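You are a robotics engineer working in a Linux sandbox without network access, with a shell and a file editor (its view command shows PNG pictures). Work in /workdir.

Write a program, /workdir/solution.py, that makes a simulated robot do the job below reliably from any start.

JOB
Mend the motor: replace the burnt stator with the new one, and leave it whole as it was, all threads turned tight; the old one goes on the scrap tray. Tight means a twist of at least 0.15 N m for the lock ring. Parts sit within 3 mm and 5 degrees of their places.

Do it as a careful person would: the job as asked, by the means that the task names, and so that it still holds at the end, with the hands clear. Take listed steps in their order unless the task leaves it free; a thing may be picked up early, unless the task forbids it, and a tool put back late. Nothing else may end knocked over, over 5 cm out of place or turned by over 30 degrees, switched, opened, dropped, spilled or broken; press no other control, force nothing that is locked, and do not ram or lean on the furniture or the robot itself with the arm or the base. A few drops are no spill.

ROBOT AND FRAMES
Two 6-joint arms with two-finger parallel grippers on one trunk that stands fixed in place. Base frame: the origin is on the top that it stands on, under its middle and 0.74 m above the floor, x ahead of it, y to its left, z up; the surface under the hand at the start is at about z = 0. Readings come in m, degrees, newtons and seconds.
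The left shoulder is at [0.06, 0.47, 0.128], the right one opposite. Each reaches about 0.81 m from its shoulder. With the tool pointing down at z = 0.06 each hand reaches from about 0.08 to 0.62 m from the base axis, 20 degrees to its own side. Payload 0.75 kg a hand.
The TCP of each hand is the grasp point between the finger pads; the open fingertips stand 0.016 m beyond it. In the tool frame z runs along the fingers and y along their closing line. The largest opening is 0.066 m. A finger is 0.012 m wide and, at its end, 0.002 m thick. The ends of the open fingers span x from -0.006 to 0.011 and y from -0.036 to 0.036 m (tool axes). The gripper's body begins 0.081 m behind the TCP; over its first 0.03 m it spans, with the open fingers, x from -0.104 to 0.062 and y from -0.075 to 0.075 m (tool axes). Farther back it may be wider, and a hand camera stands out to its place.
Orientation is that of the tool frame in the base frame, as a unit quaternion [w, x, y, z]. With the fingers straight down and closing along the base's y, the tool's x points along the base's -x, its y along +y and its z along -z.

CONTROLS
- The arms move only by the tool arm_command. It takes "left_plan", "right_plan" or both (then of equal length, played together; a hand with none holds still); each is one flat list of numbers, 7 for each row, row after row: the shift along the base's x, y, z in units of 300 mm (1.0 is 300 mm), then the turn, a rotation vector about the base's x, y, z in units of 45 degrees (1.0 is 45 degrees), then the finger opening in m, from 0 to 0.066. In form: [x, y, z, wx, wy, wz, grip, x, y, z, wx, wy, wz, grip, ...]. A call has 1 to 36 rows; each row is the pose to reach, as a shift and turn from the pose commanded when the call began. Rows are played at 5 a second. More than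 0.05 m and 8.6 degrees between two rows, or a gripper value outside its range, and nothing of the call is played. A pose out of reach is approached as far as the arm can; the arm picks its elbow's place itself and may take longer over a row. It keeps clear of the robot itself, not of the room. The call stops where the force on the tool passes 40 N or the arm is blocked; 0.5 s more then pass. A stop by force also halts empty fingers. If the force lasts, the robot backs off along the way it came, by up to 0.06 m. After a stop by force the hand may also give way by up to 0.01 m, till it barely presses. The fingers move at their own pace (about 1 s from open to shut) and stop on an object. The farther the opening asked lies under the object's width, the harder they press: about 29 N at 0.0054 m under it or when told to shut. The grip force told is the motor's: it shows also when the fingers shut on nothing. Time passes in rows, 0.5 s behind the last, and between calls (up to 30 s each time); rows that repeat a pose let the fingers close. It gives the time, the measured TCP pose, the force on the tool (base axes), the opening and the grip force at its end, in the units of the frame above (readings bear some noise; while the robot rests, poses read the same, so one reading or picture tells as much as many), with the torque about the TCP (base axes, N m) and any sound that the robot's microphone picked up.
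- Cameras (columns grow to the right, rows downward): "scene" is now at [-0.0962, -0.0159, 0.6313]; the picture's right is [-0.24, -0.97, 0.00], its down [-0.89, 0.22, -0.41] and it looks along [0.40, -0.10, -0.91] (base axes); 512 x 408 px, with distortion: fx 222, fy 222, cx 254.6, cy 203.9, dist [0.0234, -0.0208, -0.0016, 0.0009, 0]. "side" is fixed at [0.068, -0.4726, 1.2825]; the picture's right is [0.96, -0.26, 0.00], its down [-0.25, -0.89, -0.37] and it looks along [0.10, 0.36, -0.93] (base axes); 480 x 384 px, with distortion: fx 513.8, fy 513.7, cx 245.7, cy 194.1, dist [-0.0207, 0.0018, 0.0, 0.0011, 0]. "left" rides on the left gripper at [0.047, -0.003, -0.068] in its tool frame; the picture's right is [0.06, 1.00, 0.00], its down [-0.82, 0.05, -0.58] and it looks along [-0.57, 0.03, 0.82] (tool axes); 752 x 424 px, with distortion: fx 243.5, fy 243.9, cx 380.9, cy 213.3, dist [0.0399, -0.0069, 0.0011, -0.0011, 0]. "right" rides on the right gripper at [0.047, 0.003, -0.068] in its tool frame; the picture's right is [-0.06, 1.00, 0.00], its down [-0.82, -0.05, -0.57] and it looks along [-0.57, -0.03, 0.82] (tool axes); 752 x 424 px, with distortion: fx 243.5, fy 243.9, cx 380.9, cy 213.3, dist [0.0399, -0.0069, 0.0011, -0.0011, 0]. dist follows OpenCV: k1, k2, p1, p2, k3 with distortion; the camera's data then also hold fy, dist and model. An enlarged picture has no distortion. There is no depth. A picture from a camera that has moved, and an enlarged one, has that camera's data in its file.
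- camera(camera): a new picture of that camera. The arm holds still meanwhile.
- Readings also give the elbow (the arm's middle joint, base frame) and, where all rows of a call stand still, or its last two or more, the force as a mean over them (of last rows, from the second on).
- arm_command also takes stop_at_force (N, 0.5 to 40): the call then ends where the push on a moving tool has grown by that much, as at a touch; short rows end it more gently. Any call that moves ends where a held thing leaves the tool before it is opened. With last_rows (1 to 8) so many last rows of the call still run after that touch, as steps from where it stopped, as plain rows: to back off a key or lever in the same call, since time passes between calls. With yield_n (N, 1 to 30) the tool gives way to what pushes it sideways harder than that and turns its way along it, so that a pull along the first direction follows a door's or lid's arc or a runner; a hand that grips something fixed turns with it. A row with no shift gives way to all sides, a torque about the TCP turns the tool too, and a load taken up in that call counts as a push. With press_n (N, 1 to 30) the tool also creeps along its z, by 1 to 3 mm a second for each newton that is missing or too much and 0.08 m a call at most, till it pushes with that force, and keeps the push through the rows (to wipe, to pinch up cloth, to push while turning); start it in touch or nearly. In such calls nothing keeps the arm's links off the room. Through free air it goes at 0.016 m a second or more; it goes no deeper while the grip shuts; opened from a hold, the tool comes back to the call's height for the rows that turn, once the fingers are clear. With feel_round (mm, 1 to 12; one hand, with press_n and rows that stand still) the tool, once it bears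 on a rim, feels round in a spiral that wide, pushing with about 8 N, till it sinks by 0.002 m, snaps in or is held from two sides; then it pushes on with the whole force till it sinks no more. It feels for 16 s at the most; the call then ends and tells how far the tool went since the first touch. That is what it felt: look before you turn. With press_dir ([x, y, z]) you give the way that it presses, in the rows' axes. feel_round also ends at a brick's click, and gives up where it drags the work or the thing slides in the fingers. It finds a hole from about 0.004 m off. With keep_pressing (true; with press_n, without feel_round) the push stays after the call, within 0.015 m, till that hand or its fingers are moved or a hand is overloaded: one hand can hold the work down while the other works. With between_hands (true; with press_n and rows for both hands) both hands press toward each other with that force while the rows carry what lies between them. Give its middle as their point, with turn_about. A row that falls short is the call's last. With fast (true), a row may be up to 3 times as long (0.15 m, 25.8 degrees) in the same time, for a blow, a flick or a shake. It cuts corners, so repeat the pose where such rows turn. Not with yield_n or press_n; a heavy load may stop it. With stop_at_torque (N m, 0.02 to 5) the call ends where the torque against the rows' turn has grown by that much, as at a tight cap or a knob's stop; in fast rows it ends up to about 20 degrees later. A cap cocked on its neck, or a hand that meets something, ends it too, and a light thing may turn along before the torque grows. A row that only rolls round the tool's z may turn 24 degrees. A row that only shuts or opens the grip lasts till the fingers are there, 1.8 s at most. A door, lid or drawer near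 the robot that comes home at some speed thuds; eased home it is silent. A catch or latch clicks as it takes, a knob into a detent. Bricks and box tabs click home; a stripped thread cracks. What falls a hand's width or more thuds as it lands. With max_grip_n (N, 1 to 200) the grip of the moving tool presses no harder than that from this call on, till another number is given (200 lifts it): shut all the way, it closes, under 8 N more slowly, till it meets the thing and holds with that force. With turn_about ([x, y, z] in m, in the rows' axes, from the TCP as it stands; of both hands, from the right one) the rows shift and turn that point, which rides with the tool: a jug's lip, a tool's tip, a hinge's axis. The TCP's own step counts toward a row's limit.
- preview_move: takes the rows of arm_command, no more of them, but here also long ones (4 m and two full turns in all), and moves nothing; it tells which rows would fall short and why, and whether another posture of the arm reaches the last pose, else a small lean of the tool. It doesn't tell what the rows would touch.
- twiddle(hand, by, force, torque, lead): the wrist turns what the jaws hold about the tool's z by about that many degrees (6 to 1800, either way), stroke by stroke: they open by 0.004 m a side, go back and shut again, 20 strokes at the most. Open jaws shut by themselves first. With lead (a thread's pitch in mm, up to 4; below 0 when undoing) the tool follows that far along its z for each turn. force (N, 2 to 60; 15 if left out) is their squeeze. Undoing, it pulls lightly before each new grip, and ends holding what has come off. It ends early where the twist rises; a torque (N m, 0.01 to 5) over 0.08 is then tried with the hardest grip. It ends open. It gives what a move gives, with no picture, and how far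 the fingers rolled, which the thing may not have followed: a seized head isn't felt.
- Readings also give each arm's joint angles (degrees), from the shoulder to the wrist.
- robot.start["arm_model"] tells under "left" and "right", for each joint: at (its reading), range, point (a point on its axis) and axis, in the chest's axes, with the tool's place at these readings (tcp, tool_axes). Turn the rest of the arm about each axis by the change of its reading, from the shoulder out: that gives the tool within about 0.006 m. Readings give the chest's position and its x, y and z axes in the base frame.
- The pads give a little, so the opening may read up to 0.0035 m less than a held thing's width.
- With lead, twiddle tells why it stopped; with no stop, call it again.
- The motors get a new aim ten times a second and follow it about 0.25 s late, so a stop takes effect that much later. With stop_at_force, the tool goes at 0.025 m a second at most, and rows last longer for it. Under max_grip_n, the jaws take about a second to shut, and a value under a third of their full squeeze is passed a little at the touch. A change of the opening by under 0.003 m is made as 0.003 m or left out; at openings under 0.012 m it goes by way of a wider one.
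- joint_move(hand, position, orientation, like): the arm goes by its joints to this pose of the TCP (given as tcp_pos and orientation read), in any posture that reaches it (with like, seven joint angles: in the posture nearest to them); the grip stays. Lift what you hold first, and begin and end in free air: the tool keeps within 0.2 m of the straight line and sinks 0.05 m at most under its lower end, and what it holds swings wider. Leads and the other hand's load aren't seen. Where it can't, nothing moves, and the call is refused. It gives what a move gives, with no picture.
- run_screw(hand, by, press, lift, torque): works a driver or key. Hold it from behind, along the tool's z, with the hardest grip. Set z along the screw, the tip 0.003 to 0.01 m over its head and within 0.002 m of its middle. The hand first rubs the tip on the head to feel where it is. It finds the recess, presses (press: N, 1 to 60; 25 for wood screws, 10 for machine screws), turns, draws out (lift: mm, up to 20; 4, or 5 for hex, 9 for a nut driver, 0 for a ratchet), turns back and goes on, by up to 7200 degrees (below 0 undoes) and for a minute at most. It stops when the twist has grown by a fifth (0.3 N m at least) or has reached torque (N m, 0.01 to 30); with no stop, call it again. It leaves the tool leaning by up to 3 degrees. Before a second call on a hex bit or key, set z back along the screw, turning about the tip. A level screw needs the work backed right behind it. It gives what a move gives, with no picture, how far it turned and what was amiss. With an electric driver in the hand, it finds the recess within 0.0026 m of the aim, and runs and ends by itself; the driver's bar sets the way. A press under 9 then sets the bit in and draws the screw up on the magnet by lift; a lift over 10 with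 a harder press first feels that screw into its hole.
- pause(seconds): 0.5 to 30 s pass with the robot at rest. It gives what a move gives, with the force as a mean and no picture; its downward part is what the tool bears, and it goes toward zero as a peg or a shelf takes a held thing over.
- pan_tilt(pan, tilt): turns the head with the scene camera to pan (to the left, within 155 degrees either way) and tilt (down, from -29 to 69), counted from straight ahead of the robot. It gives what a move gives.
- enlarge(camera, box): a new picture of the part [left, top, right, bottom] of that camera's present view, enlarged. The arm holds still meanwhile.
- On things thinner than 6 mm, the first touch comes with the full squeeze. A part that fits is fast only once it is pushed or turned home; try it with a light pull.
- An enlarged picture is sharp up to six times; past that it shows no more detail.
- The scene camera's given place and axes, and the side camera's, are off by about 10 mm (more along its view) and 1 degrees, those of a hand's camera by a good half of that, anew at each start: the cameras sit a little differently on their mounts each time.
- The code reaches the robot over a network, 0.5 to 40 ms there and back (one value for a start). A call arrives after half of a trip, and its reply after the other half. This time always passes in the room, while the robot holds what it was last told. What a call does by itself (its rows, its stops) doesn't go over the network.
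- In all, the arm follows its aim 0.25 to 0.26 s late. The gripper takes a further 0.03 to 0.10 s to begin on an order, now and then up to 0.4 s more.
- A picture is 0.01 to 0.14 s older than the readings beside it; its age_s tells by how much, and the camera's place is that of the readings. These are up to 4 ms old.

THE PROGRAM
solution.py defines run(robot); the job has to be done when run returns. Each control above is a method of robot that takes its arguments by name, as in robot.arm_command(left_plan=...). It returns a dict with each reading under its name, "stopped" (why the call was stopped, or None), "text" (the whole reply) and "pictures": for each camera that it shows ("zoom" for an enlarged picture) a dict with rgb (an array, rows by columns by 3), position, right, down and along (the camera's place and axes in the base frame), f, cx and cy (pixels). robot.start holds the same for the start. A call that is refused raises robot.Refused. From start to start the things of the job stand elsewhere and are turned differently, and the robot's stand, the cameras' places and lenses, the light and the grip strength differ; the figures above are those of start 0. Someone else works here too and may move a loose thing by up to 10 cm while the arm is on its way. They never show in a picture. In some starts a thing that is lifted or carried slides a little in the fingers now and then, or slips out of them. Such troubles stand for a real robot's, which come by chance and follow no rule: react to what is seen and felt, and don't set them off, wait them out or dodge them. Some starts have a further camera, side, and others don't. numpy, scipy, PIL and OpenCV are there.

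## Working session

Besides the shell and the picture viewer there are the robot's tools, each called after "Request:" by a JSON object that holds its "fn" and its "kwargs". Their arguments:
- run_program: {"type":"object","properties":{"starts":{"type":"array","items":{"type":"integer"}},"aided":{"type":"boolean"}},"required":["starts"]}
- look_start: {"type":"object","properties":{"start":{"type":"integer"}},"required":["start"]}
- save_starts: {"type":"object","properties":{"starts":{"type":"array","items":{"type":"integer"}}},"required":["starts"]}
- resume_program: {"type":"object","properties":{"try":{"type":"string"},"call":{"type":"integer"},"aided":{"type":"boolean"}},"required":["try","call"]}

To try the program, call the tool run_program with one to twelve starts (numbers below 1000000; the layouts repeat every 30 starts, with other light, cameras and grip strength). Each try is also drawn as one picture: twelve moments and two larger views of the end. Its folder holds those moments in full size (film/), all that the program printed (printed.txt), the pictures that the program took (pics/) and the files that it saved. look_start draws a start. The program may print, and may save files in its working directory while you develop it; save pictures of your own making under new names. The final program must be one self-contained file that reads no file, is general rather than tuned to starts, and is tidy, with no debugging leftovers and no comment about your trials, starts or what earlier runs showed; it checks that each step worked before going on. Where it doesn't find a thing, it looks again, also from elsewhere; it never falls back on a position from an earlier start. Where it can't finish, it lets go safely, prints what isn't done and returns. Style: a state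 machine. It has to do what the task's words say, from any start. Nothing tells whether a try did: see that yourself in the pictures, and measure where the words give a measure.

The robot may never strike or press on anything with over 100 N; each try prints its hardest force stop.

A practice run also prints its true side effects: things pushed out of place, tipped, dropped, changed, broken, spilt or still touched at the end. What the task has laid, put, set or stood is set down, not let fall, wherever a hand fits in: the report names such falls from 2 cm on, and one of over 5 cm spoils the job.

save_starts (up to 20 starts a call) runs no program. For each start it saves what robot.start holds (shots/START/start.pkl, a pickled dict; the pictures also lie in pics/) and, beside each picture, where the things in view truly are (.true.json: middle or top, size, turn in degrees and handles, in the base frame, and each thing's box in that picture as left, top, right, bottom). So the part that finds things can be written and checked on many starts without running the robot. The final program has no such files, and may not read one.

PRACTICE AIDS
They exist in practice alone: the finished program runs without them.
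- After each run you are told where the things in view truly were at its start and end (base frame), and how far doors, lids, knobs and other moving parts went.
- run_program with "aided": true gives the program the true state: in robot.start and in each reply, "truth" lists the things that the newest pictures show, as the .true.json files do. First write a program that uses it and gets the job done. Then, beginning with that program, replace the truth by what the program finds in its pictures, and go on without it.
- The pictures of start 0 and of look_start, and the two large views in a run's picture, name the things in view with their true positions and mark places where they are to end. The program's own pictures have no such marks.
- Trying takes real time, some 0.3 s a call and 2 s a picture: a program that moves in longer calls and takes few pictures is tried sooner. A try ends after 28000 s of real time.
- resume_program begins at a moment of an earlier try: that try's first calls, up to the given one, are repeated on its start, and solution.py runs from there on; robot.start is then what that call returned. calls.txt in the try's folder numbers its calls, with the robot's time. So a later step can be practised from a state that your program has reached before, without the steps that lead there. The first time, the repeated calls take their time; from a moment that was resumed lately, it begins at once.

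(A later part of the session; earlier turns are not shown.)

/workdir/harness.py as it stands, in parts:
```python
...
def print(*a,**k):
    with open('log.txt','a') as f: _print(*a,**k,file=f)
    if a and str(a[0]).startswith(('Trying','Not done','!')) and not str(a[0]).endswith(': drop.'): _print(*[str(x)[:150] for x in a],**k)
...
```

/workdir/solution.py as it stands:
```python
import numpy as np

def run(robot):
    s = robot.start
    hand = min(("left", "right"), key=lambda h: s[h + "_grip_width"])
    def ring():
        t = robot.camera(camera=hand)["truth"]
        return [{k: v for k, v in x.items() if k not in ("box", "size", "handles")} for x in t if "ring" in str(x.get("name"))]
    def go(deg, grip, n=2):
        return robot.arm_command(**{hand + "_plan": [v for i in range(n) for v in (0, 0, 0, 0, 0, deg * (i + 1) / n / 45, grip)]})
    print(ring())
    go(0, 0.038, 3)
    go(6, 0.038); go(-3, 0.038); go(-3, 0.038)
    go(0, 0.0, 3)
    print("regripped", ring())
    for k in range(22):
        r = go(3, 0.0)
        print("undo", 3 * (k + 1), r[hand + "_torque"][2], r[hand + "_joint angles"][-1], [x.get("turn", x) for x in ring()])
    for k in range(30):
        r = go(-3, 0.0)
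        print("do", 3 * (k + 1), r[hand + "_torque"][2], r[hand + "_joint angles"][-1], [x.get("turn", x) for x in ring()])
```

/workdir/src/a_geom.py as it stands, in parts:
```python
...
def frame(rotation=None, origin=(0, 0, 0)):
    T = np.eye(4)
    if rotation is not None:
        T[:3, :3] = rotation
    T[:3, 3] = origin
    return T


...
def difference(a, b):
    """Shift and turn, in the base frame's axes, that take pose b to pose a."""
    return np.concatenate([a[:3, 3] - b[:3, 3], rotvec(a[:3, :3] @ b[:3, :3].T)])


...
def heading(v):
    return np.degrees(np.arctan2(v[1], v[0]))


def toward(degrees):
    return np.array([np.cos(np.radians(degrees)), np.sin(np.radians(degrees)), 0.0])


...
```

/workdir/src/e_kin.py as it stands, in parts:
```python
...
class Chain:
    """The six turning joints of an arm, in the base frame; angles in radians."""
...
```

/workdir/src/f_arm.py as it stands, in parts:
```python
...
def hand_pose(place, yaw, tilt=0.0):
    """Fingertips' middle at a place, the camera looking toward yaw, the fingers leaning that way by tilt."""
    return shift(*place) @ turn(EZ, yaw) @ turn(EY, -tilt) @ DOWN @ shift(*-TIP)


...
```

```bash
cd /workdir && sed -E "s/\[\{'name': 'lock ring', 'centre': \[[^]]*\], 'yaw': ([-0-9.]+).*/yaw \1/" runs/063_start23/printed.txt | tr '\n' ';'; cp old/final_v9.py solution.py; md5sum solution.py
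```

```text
yaw -95.0;regripped yaw -95.0;undo 3 -0.26 -49.3 yaw -95.0;undo 6 -0.3 -46.2 yaw -95.0;undo 9 -0.31 -43.7 yaw -93.0;undo 12 -0.32 -40.6 yaw -90.0;undo 15 -0.28 -37.5 yaw -87.0;undo 18 -0.22 -34.4 yaw -84.0;undo 21 -0.2 -31.6 yaw -81.0;undo 24 -0.2 -28.5 yaw -78.0;undo 27 -0.15 -25.4 yaw -74.0;undo 30 -0.17 -22.6 yaw -72.0;undo 33 -0.17 -19.4 yaw -68.0;undo 36 -0.11 -16.7 yaw -65.0;undo 39 -0.14 -13.6 yaw -62.0;undo 42 -0.09 -10.4 yaw -59.0;undo 45 -0.14 -7.8 yaw -56.0;undo 48 -0.13 -4.6 yaw -53.0;undo 51 -0.13 -1.7 yaw -50.0;undo 54 -0.15 1.0 yaw -47.0;undo 57 -0.12 3.8 yaw -44.0;undo 60 -0.15 6.9 yaw -41.0;undo 63 -0.14 9.7 yaw -38.0;undo 66 -0.14 12.6 yaw -35.0;do 3 0.09 10.8 yaw -37.0;do 6 0.11 8.0 yaw -39.0;do 9 0.09 5.1 yaw -42.0;do 12 0.09 2.2 yaw -45.0;do 15 0.12 -1.0 yaw -49.0;do 18 0.13 -3.7 yaw -51.0;do 21 0.09 -6.8 yaw -55.0;do 24 0.13 -9.7 yaw -57.0;do 27 0.08 -12.6 yaw -61.0;do 30 0.15 -15.4 yaw -63.0;do 33 0.12 -18.8 yaw -67.0;do 36 0.16 -21.3 yaw -69.0;do 39 0.15 -24.3 yaw -72.0;do 42 0.17 -26.9 yaw -75.0;do 45 0.23 -29.8 yaw -78.0;do 48 0.2 -32.7 yaw -81.0;do 51 0.17 -36.3 yaw -84.0;do 54 0.28 -38.8 yaw -87.0;do 57 0.25 -41.7 yaw -89.0;do 60 0.32 -44.5 yaw -91.0;do 63 0.37 -47.4 yaw -94.0;do 66 0.43 -50.2 yaw -96.0;do 69 0.44 -53.3 yaw -98.0;do 72 0.47 -56.3 yaw -99.0;do 75 0.4 -59.2 yaw -99.0;do 78 0.37 -62.4 yaw -100.0;do 81 0.34 -65.6 yaw -100.0;do 84 0.31 -68.8 yaw -100.0;do 87 0.2 -71.8 yaw -100.0;do 90 0.21 -74.9 yaw -100.0;99e7e4d9f85603ce5dd61b8daa32a32d  solution.py
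```

Request:
{"fn": "run_program", "kwargs": {"starts": [3000,3002,3004,3006,3008,3010,3012,3014,3016,3018,3021,3024], "aided": false}}

```text
start 3000: the program ran to its end; ended at 826 s after 651 calls; force stops 0; side effects: none; picture: runs/064_start3000/film.png
truly, at the start (base frame, m): thrust stand middle [0.205, 0.009, 0.043], turned -43.0 degrees; new stator middle [0.314, 0.251, 0.012], turned -85.0 degrees; lock ring middle [0.205, 0.009, 0.08], turned -43.0 degrees; propeller rotor middle [0.205, 0.009, 0.087], turned -43.0 degrees; wire guard middle [0.205, 0.009, 0.085], turned -43.0 degrees; burnt stator middle [0.205, 0.009, 0.069], turned -43.0 degrees; scrap tray top [0.316, -0.287, 0.004], turned -76.0 degrees; motor leaflet middle [0.544, 0.072, 0.133], turned -84.0 degrees; spares tray middle [0.314, 0.251, 0.007], turned -85.0 degrees; scrap tray middle [0.316, -0.287, 0.014], turned -76.0 degrees
truly, at the end (base frame, m): thrust stand middle [0.205, 0.009, 0.043], turned -43.0 degrees; new stator middle [0.205, 0.009, 0.069], turned -163.0 degrees; lock ring middle [0.205, 0.009, 0.08], turned -86.0 degrees; propeller rotor middle [0.205, 0.009, 0.087], turned -47.0 degrees; wire guard middle [0.205, 0.009, 0.085], turned -43.0 degrees; burnt stator middle [0.318, -0.287, 0.012], turned -120.0 degrees; scrap tray top [0.316, -0.287, 0.004], turned -76.0 degrees; scrap tray middle [0.316, -0.287, 0.014], turned -76.0 degrees; spares tray middle [0.314, 0.251, 0.007], turned -85.0 degrees
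Trying to fit the new stator: the left arm was stopped: stopped in row 3 (left hand): the held thing left the tool; the commanded pose is now the measured one.

start 3002: the program ran to its end; ended at 729 s after 594 calls; force stops 0; side effects: none; picture: runs/064_start3002/film.png
truly, at the start (base frame, m): thrust stand middle [0.26, 0.059, 0.043], turned -76.0 degrees; new stator middle [0.365, 0.297, 0.012], turned -54.0 degrees; lock ring middle [0.26, 0.059, 0.08], turned -76.0 degrees; propeller rotor middle [0.26, 0.059, 0.087], turned -76.0 degrees; wire guard middle [0.26, 0.059, 0.085], turned -76.0 degrees; burnt stator middle [0.26, 0.059, 0.069], turned -76.0 degrees; scrap tray top [0.313, -0.227, 0.004], turned -74.0 degrees; spares tray middle [0.365, 0.297, 0.007], turned -54.0 degrees; scrap tray middle [0.313, -0.227, 0.014], turned -74.0 degrees; motor leaflet middle [0.566, -0.033, 0.133], turned -96.0 degrees
truly, at the end (base frame, m): thrust stand middle [0.26, 0.059, 0.043], turned -76.0 degrees; new stator middle [0.26, 0.059, 0.069], turned -47.0 degrees; lock ring middle [0.26, 0.059, 0.08], turned -105.0 degrees; propeller rotor middle [0.26, 0.059, 0.087], turned -75.0 degrees; wire guard middle [0.26, 0.059, 0.085], turned -76.0 degrees; burnt stator middle [0.31, -0.222, 0.012], turned -118.0 degrees; scrap tray top [0.313, -0.227, 0.004], turned -74.0 degrees; spares tray middle [0.365, 0.297, 0.007], turned -54.0 degrees; scrap tray middle [0.313, -0.227, 0.014], turned -74.0 degrees

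start 3004: the program ran to its end; ended at 764 s after 619 calls; force stops 0; side effects: none; picture: runs/064_start3004/film.png
truly, at the start (base frame, m): thrust stand middle [0.197, -0.001, 0.043], turned -83.0 degrees; new stator middle [0.301, 0.214, 0.012], turned -96.0 degrees; propeller rotor middle [0.197, -0.001, 0.087], turned -83.0 degrees; wire guard middle [0.197, -0.001, 0.085], turned -83.0 degrees; scrap tray top [0.275, -0.26, 0.004], turned -110.0 degrees; motor leaflet middle [0.528, 0.027, 0.133], turned -79.0 degrees; spares tray middle [0.301, 0.214, 0.007], turned -96.0 degrees; scrap tray middle [0.275, -0.26, 0.014], turned -110.0 degrees
truly, at the end (base frame, m): thrust stand middle [0.197, 0.0, 0.043], turned -83.0 degrees; new stator middle [0.197, 0.0, 0.069], turned -83.0 degrees; lock ring middle [0.197, 0.0, 0.08], turned 64.0 degrees; propeller rotor middle [0.197, 0.0, 0.087], turned -83.0 degrees; wire guard middle [0.197, 0.0, 0.085], turned -83.0 degrees; burnt stator middle [0.276, -0.259, 0.012], turned -99.0 degrees; scrap tray top [0.275, -0.26, 0.004], turned -110.0 degrees; scrap tray middle [0.275, -0.26, 0.014], turned -110.0 degrees; spares tray middle [0.301, 0.214, 0.007], turned -96.0 degrees

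start 3006: the program ran to its end; ended at 755 s after 618 calls; force stops 0; side effects: none; picture: runs/064_start3006/film.png
truly, at the start (base frame, m): thrust stand middle [0.204, -0.094, 0.043], turned -100.0 degrees; new stator middle [0.347, 0.223, 0.012], turned -73.0 degrees; propeller rotor middle [0.204, -0.094, 0.087], turned -100.0 degrees; wire guard middle [0.204, -0.094, 0.085], turned -100.0 degrees; scrap tray top [0.262, -0.297, 0.004], turned -84.0 degrees; scrap tray middle [0.262, -0.297, 0.014], turned -84.0 degrees; motor leaflet middle [0.476, -0.152, 0.133], turned -92.0 degrees; spares tray middle [0.347, 0.223, 0.007], turned -73.0 degrees
truly, at the end (base frame, m): thrust stand middle [0.204, -0.095, 0.043], turned -100.0 degrees; new stator middle [0.204, -0.095, 0.069], turned -100.0 degrees; lock ring middle [0.204, -0.095, 0.08], turned 168.0 degrees; propeller rotor middle [0.204, -0.095, 0.087], turned -100.0 degrees; wire guard middle [0.204, -0.095, 0.085], turned -100.0 degrees; burnt stator middle [0.262, -0.299, 0.012], turned -76.0 degrees; scrap tray top [0.262, -0.297, 0.004], turned -84.0 degrees; scrap tray middle [0.262, -0.297, 0.014], turned -84.0 degrees; spares tray middle [0.347, 0.223, 0.007], turned -73.0 degrees; motor leaflet middle [0.476, -0.152, 0.133], turned -92.0 degrees

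start 3008: the program ran to its end; ended at 766 s after 627 calls; force stops 0; side effects: none; picture: runs/064_start3008/film.png
truly, at the start (base frame, m): thrust stand middle [0.243, -0.026, 0.043], turned -114.0 degrees; new stator middle [0.295, 0.237, 0.012], turned -72.0 degrees; lock ring middle [0.243, -0.026, 0.08], turned -114.0 degrees; propeller rotor middle [0.243, -0.026, 0.087], turned -114.0 degrees; wire guard middle [0.243, -0.026, 0.085], turned -114.0 degrees; burnt stator middle [0.243, -0.026, 0.069], turned -114.0 degrees; scrap tray top [0.367, -0.334, 0.004], turned -83.0 degrees; spares tray middle [0.295, 0.237, 0.007], turned -72.0 degrees; motor leaflet middle [0.539, 0.036, 0.133], turned -83.0 degrees; scrap tray middle [0.367, -0.334, 0.014], turned -83.0 degrees
truly, at the end (base frame, m): thrust stand middle [0.243, -0.026, 0.043], turned -114.0 degrees; new stator middle [0.243, -0.026, 0.069], turned -115.0 degrees; lock ring middle [0.243, -0.026, 0.08], turned -1.0 degrees; propeller rotor middle [0.243, -0.026, 0.087], turned -113.0 degrees; wire guard middle [0.243, -0.026, 0.085], turned -114.0 degrees; burnt stator middle [0.372, -0.331, 0.012], turned -126.0 degrees; scrap tray top [0.367, -0.334, 0.004], turned -83.0 degrees; scrap tray middle [0.367, -0.334, 0.014], turned -83.0 degrees; spares tray middle [0.295, 0.237, 0.007], turned -72.0 degrees

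start 3010: the program ran to its end; ended at 739 s after 612 calls; force stops 0; side effects: none; picture: runs/064_start3010/film.png
truly, at the start (base frame, m): thrust stand middle [0.26, 0.037, 0.043], turned -93.0 degrees; new stator middle [0.275, 0.28, 0.012], turned -125.0 degrees; lock ring middle [0.26, 0.037, 0.08], turned -93.0 degrees; propeller rotor middle [0.26, 0.037, 0.087], turned -93.0 degrees; wire guard middle [0.26, 0.037, 0.085], turned -93.0 degrees; burnt stator middle [0.26, 0.037, 0.069], turned -93.0 degrees; scrap tray top [0.287, -0.206, 0.004], turned -98.0 degrees; spares tray middle [0.275, 0.28, 0.007], turned -125.0 degrees; scrap tray middle [0.287, -0.206, 0.014], turned -98.0 degrees; motor leaflet middle [0.516, -0.086, 0.133], turned -93.0 degrees
truly, at the end (base frame, m): thrust stand middle [0.26, 0.037, 0.043], turned -93.0 degrees; new stator middle [0.26, 0.037, 0.069], turned -122.0 degrees; lock ring middle [0.26, 0.037, 0.08], turned -122.0 degrees; propeller rotor middle [0.26, 0.037, 0.087], turned -93.0 degrees; wire guard middle [0.26, 0.037, 0.085], turned -93.0 degrees; burnt stator middle [0.288, -0.202, 0.012], turned -105.0 degrees; scrap tray top [0.287, -0.206, 0.004], turned -98.0 degrees; spares tray middle [0.275, 0.28, 0.007], turned -125.0 degrees; scrap tray middle [0.287, -0.206, 0.014], turned -98.0 degrees; motor leaflet middle [0.516, -0.086, 0.133], turned -93.0 degrees

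start 3012: the program ran to its end; ended at 719 s after 587 calls; force stops 0; side effects: none; picture: runs/064_start3012/film.png
truly, at the start (base frame, m): thrust stand middle [0.196, 0.067, 0.043], turned -110.0 degrees; new stator middle [0.247, 0.282, 0.012], turned -76.0 degrees; propeller rotor middle [0.196, 0.067, 0.087], turned -110.0 degrees; wire guard middle [0.196, 0.067, 0.085], turned -110.0 degrees; scrap tray top [0.212, -0.177, 0.004], turned -86.0 degrees; motor leaflet middle [0.466, 0.085, 0.133], turned -91.0 degrees; spares tray middle [0.247, 0.282, 0.007], turned -76.0 degrees; scrap tray middle [0.212, -0.177, 0.014], turned -86.0 degrees
truly, at the end (base frame, m): thrust stand middle [0.196, 0.067, 0.043], turned -110.0 degrees; new stator middle [0.197, 0.066, 0.069], turned -79.0 degrees; lock ring middle [0.196, 0.067, 0.08], turned -6.0 degrees; propeller rotor middle [0.196, 0.067, 0.087], turned -110.0 degrees; wire guard middle [0.196, 0.067, 0.085], turned -110.0 degrees; burnt stator middle [0.217, -0.178, 0.012], turned -134.0 degrees; scrap tray top [0.212, -0.177, 0.004], turned -86.0 degrees; spares tray middle [0.247, 0.282, 0.007], turned -76.0 degrees; scrap tray middle [0.212, -0.177, 0.014], turned -86.0 degrees; motor leaflet middle [0.466, 0.085, 0.133], turned -91.0 degrees

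start 3014: the program ran to its end; ended at 740 s after 627 calls; force stops 0; side effects: none; picture: runs/064_start3014/film.png
truly, at the start (base frame, m): thrust stand middle [0.263, 0.073, 0.043], turned -122.0 degrees; new stator middle [0.337, 0.332, 0.012], turned -109.0 degrees; propeller rotor middle [0.263, 0.073, 0.087], turned -122.0 degrees; wire guard middle [0.263, 0.073, 0.085], turned -122.0 degrees; scrap tray top [0.38, -0.225, 0.004], turned -102.0 degrees; spares tray middle [0.337, 0.332, 0.007], turned -109.0 degrees; scrap tray middle [0.38, -0.225, 0.014], turned -102.0 degrees; motor leaflet middle [0.542, 0.094, 0.133], turned -95.0 degrees
truly, at the end (base frame, m): thrust stand middle [0.263, 0.075, 0.043], turned -122.0 degrees; new stator middle [0.263, 0.074, 0.069], turned -123.0 degrees; lock ring middle [0.263, 0.075, 0.08], turned 23.0 degrees; propeller rotor middle [0.263, 0.075, 0.087], turned -124.0 degrees; wire guard middle [0.263, 0.075, 0.085], turned -122.0 degrees; burnt stator middle [0.381, -0.224, 0.012], turned -165.0 degrees; scrap tray top [0.381, -0.225, 0.004], turned -102.0 degrees; spares tray middle [0.337, 0.332, 0.007], turned -109.0 degrees; scrap tray middle [0.381, -0.225, 0.014], turned -102.0 degrees

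start 3016: the program ran to its end; ended at 849 s after 651 calls; force stops 0; side effects: none; picture: runs/064_start3016/film.png
truly, at the start (base frame, m): thrust stand middle [0.202, 0.023, 0.043], turned -115.0 degrees; new stator middle [0.24, 0.258, 0.012], turned -98.0 degrees; lock ring middle [0.202, 0.023, 0.08], turned -115.0 degrees; propeller rotor middle [0.202, 0.023, 0.087], turned -115.0 degrees; wire guard middle [0.202, 0.023, 0.085], turned -115.0 degrees; burnt stator middle [0.202, 0.023, 0.069], turned -115.0 degrees; scrap tray top [0.168, -0.249, 0.004], turned -122.0 degrees; motor leaflet middle [0.464, 0.005, 0.133], turned -88.0 degrees; spares tray middle [0.24, 0.258, 0.007], turned -98.0 degrees; scrap tray middle [0.168, -0.249, 0.014], turned -122.0 degrees
truly, at the end (base frame, m): thrust stand middle [0.201, 0.025, 0.043], turned -114.0 degrees; new stator middle [0.201, 0.025, 0.069], turned -115.0 degrees; lock ring middle [0.201, 0.025, 0.08], turned -42.0 degrees; propeller rotor middle [0.201, 0.025, 0.087], turned -115.0 degrees; wire guard middle [0.201, 0.025, 0.085], turned -115.0 degrees; burnt stator middle [0.17, -0.248, 0.012], turned -65.0 degrees; scrap tray top [0.168, -0.249, 0.004], turned -122.0 degrees; spares tray middle [0.24, 0.258, 0.007], turned -98.0 degrees; scrap tray middle [0.168, -0.249, 0.014], turned -122.0 degrees
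Trying to pull the rotor off: the right arm was stopped: stopped in row 8 (right hand): the held thing left the tool; the commanded pose is now the measured one.

start 3018: the program ran to its end; ended at 811 s after 683 calls; force stops 0; side effects: none; picture: runs/064_start3018/film.png
truly, at the start (base frame, m): thrust stand middle [0.26, 0.052, 0.043], turned -42.0 degrees; new stator middle [0.34, 0.321, 0.012], turned -115.0 degrees; lock ring middle [0.26, 0.052, 0.08], turned -42.0 degrees; propeller rotor middle [0.26, 0.052, 0.087], turned -42.0 degrees; wire guard middle [0.26, 0.052, 0.085], turned -42.0 degrees; burnt stator middle [0.26, 0.052, 0.069], turned -42.0 degrees; scrap tray top [0.358, -0.233, 0.004], turned -105.0 degrees; scrap tray middle [0.358, -0.233, 0.014], turned -105.0 degrees; spares tray middle [0.34, 0.321, 0.007], turned -115.0 degrees; motor leaflet middle [0.585, 0.072, 0.133], turned -81.0 degrees
truly, at the end (base frame, m): thrust stand middle [0.26, 0.052, 0.043], turned -42.0 degrees; new stator middle [0.26, 0.052, 0.069], turned -163.0 degrees; lock ring middle [0.26, 0.052, 0.08], turned -62.0 degrees; propeller rotor middle [0.26, 0.052, 0.087], turned -42.0 degrees; wire guard middle [0.26, 0.052, 0.085], turned -42.0 degrees; burnt stator middle [0.36, -0.235, 0.012], turned -76.0 degrees; scrap tray top [0.358, -0.233, 0.004], turned -105.0 degrees; spares tray middle [0.34, 0.321, 0.007], turned -115.0 degrees; scrap tray middle [0.358, -0.233, 0.014], turned -105.0 degrees
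Trying to push the rotor on: the left arm was stopped: the pose is out of its reach.
Trying to get back to a safe pose: the left arm was stopped: the pose is out of its reach.
Trying to push the rotor on: the left arm was stopped: the pose is out of its reach.
Trying to get back to a safe pose: the left arm was stopped: the pose is out of its reach.
Trying to get back to a safe pose: the left arm was stopped: the pose is out of its reach.

start 3021: the program ran to its end; ended at 737 s after 605 calls; force stops 0; side effects: none; picture: runs/064_start3021/film.png
truly, at the start (base frame, m): thrust stand middle [0.213, -0.042, 0.043], turned -77.0 degrees; new stator middle [0.177, 0.199, 0.012], turned -111.0 degrees; lock ring middle [0.213, -0.042, 0.08], turned -77.0 degrees; propeller rotor middle [0.213, -0.042, 0.087], turned -77.0 degrees; wire guard middle [0.213, -0.042, 0.085], turned -77.0 degrees; scrap tray top [0.267, -0.258, 0.004], turned -76.0 degrees; motor leaflet middle [0.463, -0.049, 0.133], turned -93.0 degrees; scrap tray middle [0.267, -0.258, 0.014], turned -76.0 degrees; spares tray middle [0.177, 0.199, 0.007], turned -111.0 degrees
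truly, at the end (base frame, m): thrust stand middle [0.213, -0.042, 0.043], turned -77.0 degrees; new stator middle [0.213, -0.042, 0.069], turned -107.0 degrees; lock ring middle [0.213, -0.042, 0.08], turned 66.0 degrees; propeller rotor middle [0.213, -0.042, 0.087], turned -77.0 degrees; wire guard middle [0.213, -0.042, 0.085], turned -77.0 degrees; burnt stator middle [0.266, -0.255, 0.012], turned -60.0 degrees; scrap tray top [0.267, -0.258, 0.004], turned -76.0 degrees; scrap tray middle [0.267, -0.258, 0.014], turned -76.0 degrees; spares tray middle [0.177, 0.199, 0.007], turned -111.0 degrees

start 3024: the program ran to its end; ended at 734 s after 590 calls; force stops 0; side effects: none; picture: runs/064_start3024/film.png
truly, at the start (base frame, m): thrust stand middle [0.208, -0.064, 0.043], turned -80.0 degrees; new stator middle [0.221, 0.241, 0.012], turned -82.0 degrees; lock ring middle [0.208, -0.064, 0.08], turned -80.0 degrees; propeller rotor middle [0.208, -0.064, 0.087], turned -80.0 degrees; wire guard middle [0.208, -0.064, 0.085], turned -80.0 degrees; burnt stator middle [0.208, -0.064, 0.069], turned -80.0 degrees; scrap tray top [0.187, -0.287, 0.004], turned -89.0 degrees; motor leaflet middle [0.464, -0.084, 0.133], turned -89.0 degrees; scrap tray middle [0.187, -0.287, 0.014], turned -89.0 degrees; spares tray middle [0.221, 0.241, 0.007], turned -82.0 degrees
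truly, at the end (base frame, m): thrust stand middle [0.208, -0.064, 0.043], turned -80.0 degrees; new stator middle [0.208, -0.064, 0.069], turned -80.0 degrees; lock ring middle [0.208, -0.064, 0.08], turned -164.0 degrees; propeller rotor middle [0.208, -0.064, 0.087], turned -74.0 degrees; wire guard middle [0.208, -0.064, 0.085], turned -80.0 degrees; burnt stator middle [0.192, -0.289, 0.012], turned 150.0 degrees; scrap tray top [0.188, -0.287, 0.004], turned -89.0 degrees; scrap tray middle [0.188, -0.287, 0.014], turned -89.0 degrees; spares tray middle [0.221, 0.241, 0.007], turned -82.0 degrees; motor leaflet middle [0.464, -0.084, 0.133], turned -89.0 degrees
```

View /workdir/runs/064_start3018/film.png

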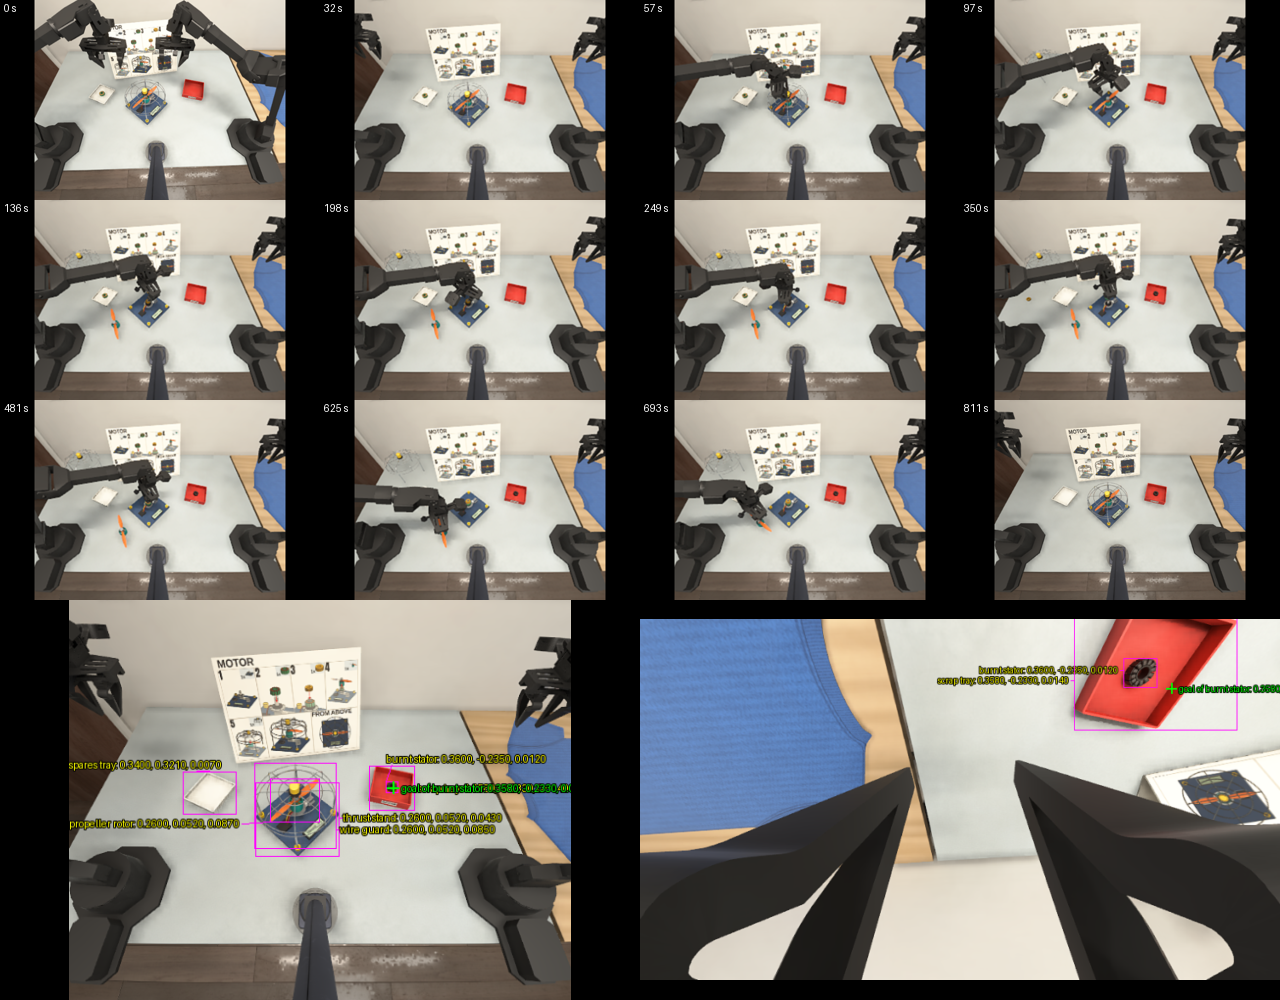

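```bash
cd /workdir; grep -n "pause" runs/064_start3018/calls.txt; awk '$1>500 && $1<600' runs/064_start3018/calls.txt | tr '\n' ';'; cat dev.sh; wc -l harness.py 2>/dev/null; ls *.py | tr '\n' ' '
```

```text
510:510 628.5 s pause
513:513 632.0 s pause
519:519 639.1 s pause
522:522 642.2 s pause
525:525 645.4 s pause
501 622.0 s arm_command;502 622.0 s camera;503 622.1 s enlarge;504 623.9 s arm_command;505 624.6 s arm_command;506 624.6 s camera;507 624.7 s enlarge;508 626.2 s arm_command;509 627.0 s arm_command;510 628.5 s pause;511 629.6 s arm_command;512 630.5 s arm_command;513 632.0 s pause;514 633.1 s arm_command;515 634.4 s arm_command;516 635.6 s arm_command;517 636.5 s arm_command;518 637.6 s arm_command;519 639.1 s pause;520 640.0 s arm_command;521 640.7 s arm_command;522 642.2 s pause;523 643.1 s arm_command;524 643.9 s arm_command;525 645.4 s pause;526 646.3 s arm_command;527 647.6 s arm_command;528 648.5 s arm_command;529 649.5 s arm_command;530 653.3 s arm_command;531 656.9 s arm_command;532 657.8 s arm_command;533 657.8 s camera;534 657.9 s enlarge;535 659.5 s arm_command;536 660.8 s arm_command;537 660.8 s camera;538 660.8 s enlarge;539 662.2 s arm_command;540 663.3 s arm_command;541 664.4 s arm_command;542 665.5 s arm_command;543 666.9 s arm_command;544 670.0 s arm_command;545 671.8 s arm_command;546 671.8 s camera;547 671.8 s enlarge;548 673.0 s arm_command;549 673.7 s arm_command;550 674.4 s arm_command;551 675.1 s arm_command;552 675.9 s arm_command;553 676.6 s arm_command;554 677.3 s arm_command;555 678.0 s arm_command;556 679.1 s arm_command;557 680.2 s arm_command;558 681.8 s arm_command;559 681.8 s camera;560 681.8 s enlarge;561 683.2 s arm_command;562 684.3 s arm_command;563 688.0 s arm_command;564 691.5 s arm_command;565 691.5 s camera;566 691.7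 s enlarge;567 693.2 s arm_command;568 694.5 s arm_command;569 694.6 s camera;570 694.6 s enlarge;571 696.0 s arm_command;572 697.1 s arm_command;573 698.4 s arm_command;574 699.6 s arm_command;575 705.5 s arm_command;576 706.5 s arm_command;577 706.5 s camera;578 706.6 s enlarge;579 707.6 s arm_command;580 708.7 s arm_command;581 708.7 s camera;582 708.8 s enlarge;583 710.1 s arm_command;584 711.2 s arm_command;585 712.3 s arm_command;586 712.3 s camera;587 712.4 s enlarge;588 713.5 s arm_command;589 714.4 s arm_command;590 715.3 s arm_command;591 716.2 s arm_command;592 717.1 s arm_command;593 718.0 s arm_command;594 718.9 s arm_command;595 719.9 s arm_command;596 720.6 s arm_command;597 721.3 s arm_command;598 722.0 s arm_command;599 722.7 s arm_command;#!/bin/bash
# usage: dev.sh STOP MAXTRY [RUN CALL] [extra files]
cd /workdir; R=None; [ -n "$3" ] && [ "$3" != "-" ] && R="('$3',$4)"
(cat src/*.py harness.py "${@:5}"; echo "STOP='$1'; MAXTRY=$2; RESUME=$R") > solution.py; python3 -m py_compile solution.py
107 harness.py
devhelp.py dv.py e.py e1.py ed.py harness.py lib0.py montage.py solution.py t_bench.py t_e.py t_fing.py t_geo.py t_geo2.py t_geo3.py t_geo4.py t_hold.py t_keep.py t_kin.py t_leaf.py t_maps.py t_room.py t_scene.py t_servo.py t_servo2.py t_servo3.py t_sweep.py t_top.py t_x.py x_push.py x_reach.py x_slip.py x_tip.py x_trace.py 
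```

```bash
cd /workdir && cat harness.py | head -110; cat x_reach.py | head -40; cat > solution.py <<'EOF'
def run(robot):
    s = robot.start
    print(s["text"])
    print([k for k in s])
    for d in ([0,0,-0.05],[0,0,-0.1],[0,0,0.05],[0,0,0.1],[0.05,0,0],[-0.05,0,0],[0,0.05,0],[0,-0.05,0],[0,0,0]):
        print(d, robot.preview_move(left_plan=d+[0,0,0,0.032])["text"][:400])
EOF
```

```text
# ================= development harness
import pickle, io, time, glob, os, traceback
np.set_printoptions(precision=4, suppress=True, linewidth=200)
_print=print
def print(*a,**k):
    with open('log.txt','a') as f: _print(*a,**k,file=f)
    if a and str(a[0]).startswith(('Trying','Not done','!')) and not str(a[0]).endswith(': drop.'): _print(*[str(x)[:150] for x in a],**k)
H=dict(robot=None,calls=0,truth={},fits=[])
class Counting:
    def __init__(s,robot): s.r=robot; s.start=robot.start; s.Refused=robot.Refused
    def __getattr__(s,name):
        def f(**kw):
            H['calls']+=1; r=getattr(s.r,name)(**kw)
            if isinstance(r.get('truth'),list):
                for t in r['truth']:
                    if 'centre' in t: H['truth'][t['name']]=t
            if 'time' in r: H['t']=r['time']
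            for l in r.get('text','').split('\n'):
                if l.startswith(('heard','stopped')) or 'out of reach' in l: print(f"      [{H['calls']}] {l[:200]} {r.get('heard')!r}")
            return r
        return f
class Pk(pickle.Pickler):
    def persistent_id(s,o):
        if o is H['robot']: return 'robot'
        if isinstance(o,type) and globals().get(o.__name__) is o: return o.__name__
class Unpk(pickle.Unpickler):
    def persistent_load(s,p): return H['robot'] if p=='robot' else globals()[p]
def keep(job,tag):
    tr=job.trouble; job.trouble=None
    Pk(open(f"job_{H['calls']}_{tag}.pkl",'wb')).dump((job,tr and (str(tr),getattr(tr,'thing',None)))); job.trouble=tr
def mm(v): return (np.asarray(v)*1000).round(1)
def brief(a):
    T=a.pose(); s=f"{a.name[0]} tip={mm(a.tip())} roll={a.roll(T):.0f} lean={np.degrees(rotvec(turn(EZ,-yaw_of(T))@T@inv(DOWN)))[:2].round(1)} F={a.force} w={a.opening}"
    if a.held: s+=f' part={mm(a.held.place)} lean {lean(a.held.pose):.1f} yaw {a.held.yaw:.1f}'
    return s
def spy(cls,name,after,before=None):
    orig=getattr(cls,name)
    def f(*a,**k):
        pre=before(*a,**k) if before else None
        H['fits']=[] if cls is Sight and (name!='hold' or len(a)<3) else H['fits']
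        r=orig(*a,**k); s=after(pre,r,*a,**k)
        if s: print(f"  [{H['calls']}] {name}: {s}")
        return r
    setattr(cls,name,f)
_refine=refine
def refine(views,model,*a,**k):
    f=_refine(views,model,*a,**k); H['fits'].append(f); f.of=type(getattr(model,'__self__',None)).__name__; H['views']=views; return f
def shares(): return f"{max([f.share() for f in H['fits'][-3:]],default=0):.2f}/{len(H['fits'])} shown {H['fits'][-1].shown if H['fits'] else 0:.2f}"
REC=[]
def rec(tag,eye,thing,pre):
    if H.get('record') and 'views' in H:
        REC.append(dict(tag=tag,call=H['calls'],hand=eye.name,thing=type(thing).__name__,pre=pre,pose=thing.pose,cam=eye.camera(),tic=getattr(eye,'tool_in_camera',None),opening=getattr(eye,'opening',0),
            room={type(t).__name__:t.pose for t in H['job'].room.things()}))
        pickle.dump(REC,open('rec.pkl','wb'))
def ty():
    T=H['truth']; r=H['job'].room
    return f" <true {wrap(T['new stator']['yaw']-T['thrust stand']['yaw'],30):.0f} bel {wrap(r.new.yaw-r.stand.yaw,30):.0f}>" if 'new stator' in T and 'thrust stand' in T and r.new.pose is not None and H['job'].step.name in('FIT_STATOR','TIGHTEN') else ''
def th(t): return f'{t.name} '+('-' if t.pose is None else f'{mm(t.place)} yaw {t.yaw:.1f}')+ty()
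def cp(t): return None if t.pose is None else t.pose.copy()
def mv(p,t): return '' if p is None else f'moved {mm(t.place-p[:3,3])}'
spy(Sight,'search',lambda p,r,s,eye,v,t,*a,**k:(rec('search',eye,t,p),f'{eye.name} {bool(r)} {shares()} {th(t)} {mv(p,t)}')[1],lambda s,eye,v,t,*a,**k:cp(t))
spy(Sight,'locate',lambda p,r,s,a,t,*x:(rec('locate',a,t,p),f'{r} {shares()} {th(t)} {mv(p,t)}')[1],lambda s,a,t,*x:cp(t))
spy(Sight,'fingers',lambda p,r,s,a:f'{a.name} {r.share():.2f} {mm(difference(r.pose,p)[:3])}',lambda s,a:a.tool_in_camera)
spy(Sight,'stand',lambda p,r,s,a,*x:(rec('stand',a,s.room.stand,p),f"{[f for f in H['fits'] if f.of=='Stand'][-1].share():.2f}/{len(H['fits'])} corr {mm(difference(a.pose(),p)[:3])} {np.degrees(difference(a.pose(),p)[3:]).round(1)} {th(s.room.stand)}")[1],lambda s,a,*x:a.pose())
spy(Sight,'hold',lambda p,r,s,a,*x:None if x and len(x[0])<2 and H['fits'][-1].share()>.7 else (rec('hold',a,a.held,p),f"{H['fits'][-1].share():.2f} {mm(difference(a.hold,p)[:3])} {np.degrees(difference(a.hold,p)[3:]).round(1)} {brief(a)}")[1],lambda s,a,*x:a.hold)
spy(Worker,'fly',lambda p,r,s,a,g:f'miss {mm(a.miss(g)[:3])} '+brief(a))
spy(Worker,'grip',lambda p,r,s,a,part,g:f'{g.side:.0f} tilt {g.tilt} w {g.width} hold {mm(apply(a.hold,part.grip*EZ)-TIP)} '+brief(a))
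spy(Worker,'release',lambda p,r,s,a,h:p,lambda s,a,h:brief(a))
def trace(a): H['trace'].append(f"{a.held.place[2]*1000:.1f}:{a.force[2]:.0f}" if a.held else '')
_play=Arm.play
def play(a,*x,**k):
    r=_play(a,*x,**k)
    if H.get('mode')=='feel' and a.held: H['trace'].append(f"{a.held.place[2]*1000:.1f}:{a.force[2]:.0f}")
    if H.get('mode')=='settle': H['trace'].append(f"\n       miss {mm(a.miss(*H['target'])[:3])} lag {np.degrees(a.aim-a.joints).round(2)} moved {np.degrees(a.joints-a.before).round(2)} slack {np.degrees(a.slack).round(2)} F={a.force}")
    if H.get('mode')=='enter' and a.held: e=mm(a.held.place-H['job'].room.stand.place-a.held.entry*EZ); H['trace'].append(f"({e[0]},{e[1]},{e[2]}){a.force[2]:.0f}")
    return r
Arm.play=play
def begin(m):
    def f(*a,**k): H['mode']=m; H['trace']=[]
    return f
def end(p,r,*a,**k): H['mode']=None; return f'{r} '+' '.join(H['trace'])
def bs(a,target,point=TIP,**k): H['mode']='settle'; H['target']=(target,point); H['trace']=[f'miss {mm(a.miss(target,point)[:3])}']
def es(p,r,a,*x,**k):
    H['mode']=None; m=a.miss(*H['target'])
    return None if r or np.linalg.norm(m[:3])<(H.get('settle') or .003) else ' '.join(H['trace'])
spy(Arm,'settle',es,bs)
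spy(Arm,'feel',end,begin('feel')); spy(Worker,'enter',end,begin('enter'))
_twist=Worker.twist
def twist(s,a,start,angles,l):
    r=_twist(s,a,start,angles,l); print(f"{angles[-1]:.0f}:{a.torque[2]:.2f}/{r*1000:.1f}",end=' '); return r
Worker.twist=twist
def run(robot):
    R=H['robot']=Counting(robot); H['record']=True
    if RESUME:
        job,tr=Unpk(open(glob.glob(f'/workdir/runs/{RESUME[0]}/job_{RESUME[1]}_*.pkl')[0],'rb')).load(); H['calls']=RESUME[1]
        for a in job.arms: a.snapped=False; a.__dict__.setdefault('span',a.held.width if a.held else 0)
        for p in job.room.parts: p.__dict__.setdefault('missed',[])
        if tr: job.trouble=Lost(tr[1]) if tr[1] else Trouble(tr[0])
    else: job=Job(R)
    H['job']=job; t0=time.time()
    if 'custom' in globals(): return custom(job)
    while job.state is not State.END and job.state.name!=STOP and job.attempts<MAXTRY and H['calls']<2500:
        print(f"== {job.state.name} call {H['calls']} t={H.get('t')} real {time.time()-t0:.0f}s cpu {time.process_time():.0f}s"); job.advance(); keep(job,job.state.name)
    print(f"!== {job.state.name} call {H['calls']} t={H.get('t')} real {time.time()-t0:.0f}s cpu {time.process_time():.0f}s")
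    for t in job.room.things(): print('  believed',th(t))
def custom(job):
    R=H['robot']
    for arm in job.arms[::-1]:
        s=-np.sign(arm.chain.shoulder[1]); here=arm.chain.pose(arm.joints)
        for z in (0.01,0.17):
          print('!',arm.name,z)
          for way in (-100,-80,-60,60,70,78,84,90,100,110,125) if arm.name=='right' else (-80,78,90,100):
            out=''; why=set()
            for r in np.arange(0.12,0.5,0.04):
                T=hand_pose(arm.chain.shoulder*(1,1,0)+r*toward(s*way)+z*EZ,s*way)
                mid=hand_pose(arm.chain.shoulder*(1,1,0)+0.28*toward(s*way)+0.17*EZ,s*way)
                rows=[]
                for P in (mid,T):
                    m=difference(P,here); rows+=[*(m[:3]/.3),*(np.degrees(m[3:])/45),.066]
                t=R.preview_move(**{arm.name+'_plan':[float(x) for x in rows]})['text']
                print(arm.name,z,way,round(r,2),t[:300].replace('\n',' | '))
```

Request:
{"fn": "resume_program", "kwargs": {"try": "064_start3018", "call": 509, "aided": true}}

```text
start 3018: the program ran to its end; ended at 627 s after 9 calls; force stops 0; side effects: none; picture: runs/065_start3018/film.png
truly, at the start (base frame, m): thrust stand middle [0.26, 0.052, 0.043], turned -42.0 degrees; new stator middle [0.34, 0.321, 0.012], turned -115.0 degrees; lock ring middle [0.26, 0.052, 0.08], turned -42.0 degrees; propeller rotor middle [0.26, 0.052, 0.087], turned -42.0 degrees; wire guard middle [0.26, 0.052, 0.085], turned -42.0 degrees; burnt stator middle [0.26, 0.052, 0.069], turned -42.0 degrees; scrap tray top [0.358, -0.233, 0.004], turned -105.0 degrees; scrap tray middle [0.358, -0.233, 0.014], turned -105.0 degrees; spares tray middle [0.34, 0.321, 0.007], turned -115.0 degrees; motor leaflet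 middle [0.585, 0.072, 0.133], turned -81.0 degrees
truly, at the end (base frame, m): thrust stand middle [0.26, 0.052, 0.043], turned -42.0 degrees; new stator middle [0.26, 0.053, 0.069], turned -163.0 degrees; lock ring middle [0.26, 0.052, 0.08], turned -62.0 degrees; propeller rotor middle [0.117, 0.176, 0.027], turned 21.0 degrees; wire guard middle [0.549, 0.483, 0.073], turned 48.0 degrees; burnt stator middle [0.36, -0.235, 0.012], turned -76.0 degrees; scrap tray top [0.358, -0.233, 0.004], turned -105.0 degrees; spares tray middle [0.34, 0.321, 0.007], turned -115.0 degrees; scrap tray middle [0.358, -0.233, 0.014], turned -105.0 degrees
time: 627.0
left_tcp_pos: [0.1222, 0.1706, 0.1123]
left_orientation: [-0.07, 0.54, 0.838, 0.035]
left_ft_force: [0.2, 2.8, 1.2]
left_torque: [0.12, -0.04, -0.03]
left_grip_width: 0.0318
left_grip_force: 0.1
left_joint angles: [76.5, 0.1, 0.0, 113.2, 2.7, 75.4, 10.0]
left_elbow: [0.0739, 0.412, 0.428]
left hand out of reach, approached as far as the arm can: row 1 (row 1: the arm would meet the robot's body; short by 0.015 m and 1.0 degrees)
right_tcp_pos: [0.3626, -0.4796, 0.2725]
right_orientation: [-0.009, -0.02, 0.999, -0.047]
right_ft_force: [0.0, -0.1, -0.2]
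right_torque: [-0.01, 0.03, 0.02]
right_grip_width: 0.0448
right_grip_force: 0.0
right_joint angles: [1.7, -9.7, 0.0, 92.5, -5.4, 98.3, -1.3]
right_elbow: [0.068, -0.4701, 0.4342]
left joints allow a turn about the tool's z of: [0.0, -160.0]
chest position: [-0.0001, -0.0, 0.1281]
chest axes: [[1.0, 0.0, 0.0], [0.0, 1.0, 0.0], [0.0, 0.0, 1.0]]
head pan, tilt: [0.0, 58.1]
['stopped', 'text', 'time', 'left_tcp_pos', 'left_orientation', 'left_ft_force', 'left_torque', 'left_grip_width', 'left_grip_force', 'left_joint angles', 'left_elbow', 'left hand out of reach, approached as far as the arm can', 'right_tcp_pos', 'right_orientation', 'right_ft_force', 'right_torque', 'right_grip_width', 'right_grip_force', 'right_joint angles', 'right_elbow', "left joints allow a turn about the tool's z of", 'chest position', 'chest axes', 'head pan, tilt', 'truth', 'pictures', 'arm_model']
[0, 0, -0.05] every row is in reach
[0, 0, -0.1] every row is in reach
[0, 0, 0.05] every row is in reach
[0, 0, 0.1] every row is in reach
[0.05, 0, 0] every row is in reach
[-0.05, 0, 0] left hand would fall short: row 1 (row 1: the arm would meet the robot's body; short by 0.015 m and 0.0 degrees; no clear posture reaches the last pose from here; it does with the tool turned by [-6.0, 14.0, 2.0] degrees about the base axes)
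[0, 0.05, 0] every row is in reach
[0, -0.05, 0] left hand would fall short: row 1 (row 1: the arm would meet the robot's body; short by 0.015 m and 0.0 degrees; no clear posture reaches the last pose from here; it does with the tool turned by [-6.0, 14.0, 2.0] degrees about the base axes)
[0, 0, 0] every row is in reach
```

```bash
cd /workdir && cat > x_body.py <<'EOF'

import pickle, re
def run(robot):
    s = robot.start
    out = []
    for name in ("left",):
        chain = Chain(s["arm_model"][name], frame(np.array(s["chest axes"]).T, s["chest position"]))
        w, x, y, z = s[name + "_orientation"]
        here = frame(Rotation.from_quat([x, y, z, w]).as_matrix(), s[name + "_tcp_pos"])
        sg = np.sign(chain.shoulder[1])
        for grip in (0.032, 0.066):
          for z in ((0.01, 0.05, 0.12, 0.2) if grip < 0.05 else (0.05,)):
            for way in (15, 40, 60):
                for tilt in ((0, 25, -25) if grip < 0.05 and z in (0.05, 0.12) else (0,)):
                    for roll in range(-150, 151, 30):
                        p0 = 0.3 * toward(sg * way) + z * EZ
                        b = heading(0.17 * toward(sg * way) - chain.shoulder)
                        rows = []
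                        poses = [hand_pose((0.25, sg * 0.2, 0.15), b), hand_pose((0.25, sg * 0.2, 0.15), b + roll / 2),
                                 hand_pose(p0, b + roll, tilt), hand_pose(0.04 * toward(sg * way) + z * EZ, b + roll, tilt)]
                        for P in poses:
                            m = difference(P, here); rows += [*(m[:3] / .3), *(np.degrees(m[3:]) / 45), grip]
                        try: t = robot.preview_move(**{name + "_plan": [float(x) for x in rows]})["text"]
                        except robot.Refused as e: t = "REFUSED " + str(e)
                        out.append(dict(name=name, grip=grip, z=z, way=way, tilt=tilt, roll=roll, a=poses[2], b=poses[3], text=t))
    pickle.dump(out, open("body.pkl", "wb"))
    for o in out[:12]: print(o["roll"], o["text"][:200])
EOF
cat src/*.py x_body.py > solution.py
```

```text
(no output)
```

Request:
{"fn": "resume_program", "kwargs": {"try": "064_start3018", "call": 509, "aided": true}}

```text
start 3018: the program ran to its end; ended at 630 s after 297 calls; force stops 0; side effects: none; picture: runs/066_start3018/film.png
truly, at the start (base frame, m): thrust stand middle [0.26, 0.052, 0.043], turned -42.0 degrees; new stator middle [0.34, 0.321, 0.012], turned -115.0 degrees; lock ring middle [0.26, 0.052, 0.08], turned -42.0 degrees; propeller rotor middle [0.26, 0.052, 0.087], turned -42.0 degrees; wire guard middle [0.26, 0.052, 0.085], turned -42.0 degrees; burnt stator middle [0.26, 0.052, 0.069], turned -42.0 degrees; scrap tray top [0.358, -0.233, 0.004], turned -105.0 degrees; scrap tray middle [0.358, -0.233, 0.014], turned -105.0 degrees; spares tray middle [0.34, 0.321, 0.007], turned -115.0 degrees; motor leaflet middle [0.585, 0.072, 0.133], turned -81.0 degrees
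truly, at the end (base frame, m): thrust stand middle [0.26, 0.052, 0.043], turned -42.0 degrees; new stator middle [0.26, 0.053, 0.069], turned -163.0 degrees; lock ring middle [0.26, 0.052, 0.08], turned -62.0 degrees; propeller rotor middle [0.117, 0.176, 0.027], turned 21.0 degrees; wire guard middle [0.549, 0.483, 0.073], turned 48.0 degrees; burnt stator middle [0.36, -0.235, 0.012], turned -76.0 degrees; scrap tray top [0.358, -0.233, 0.004], turned -105.0 degrees; spares tray middle [0.34, 0.321, 0.007], turned -115.0 degrees; scrap tray middle [0.358, -0.233, 0.014], turned -105.0 degrees
-150 left hand would fall short: row 4 (row 4: the arm would meet the robot's body; short by 0.127 m and 0.0 degrees; no clear posture reaches the last pose from here)
-120 left hand would fall short: row 4 (row 4: the arm would meet the robot's body; short by 0.125 m and 0.0 degrees; no clear posture reaches the last pose from here)
-90 left hand would fall short: row 4 (row 4: the arm would meet the robot's body; short by 0.129 m and 0.0 degrees; no clear posture reaches the last pose from here)
-60 left hand would fall short: row 4 (row 4: the arm would meet the robot's body; short by 0.126 m and 0.0 degrees; no clear posture reaches the last pose from here)
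-30 left hand would fall short: row 4 (row 4: the arm would meet the robot's body; short by 0.127 m and 0.0 degrees; no clear posture reaches the last pose from here)
0 left hand would fall short: row 4 (row 4: the arm would meet the robot's body; short by 0.128 m and 0.0 degrees; no clear posture reaches the last pose from here)
30 left hand would fall short: row 4 (row 4: the arm would meet the robot's body; short by 0.127 m and 0.0 degrees; no clear posture reaches the last pose from here)
60 left hand would fall short: row 4 (row 4: the arm would meet the robot's body; short by 0.127 m and 0.0 degrees; no clear posture reaches the last pose from here)
90 left hand would fall short: row 4 (row 4: the arm would meet the robot's body; short by 0.13 m and 0.0 degrees; no clear posture reaches the last pose from here)
120 left hand would fall short: row 4 (row 4: the arm would meet the robot's body; short by 0.126 m and 0.0 degrees; no clear posture reaches the last pose from here)
150 left hand would fall short: row 4 (row 4: the arm would meet the robot's body; short by 0.127 m and 0.0 degrees; no clear posture reaches the last pose from here)
-150 left hand would fall short: row 4 (row 4: the arm would meet the robot's body; short by 0.15 m and 0.0 degrees; no clear posture reaches the last pose from here)
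```

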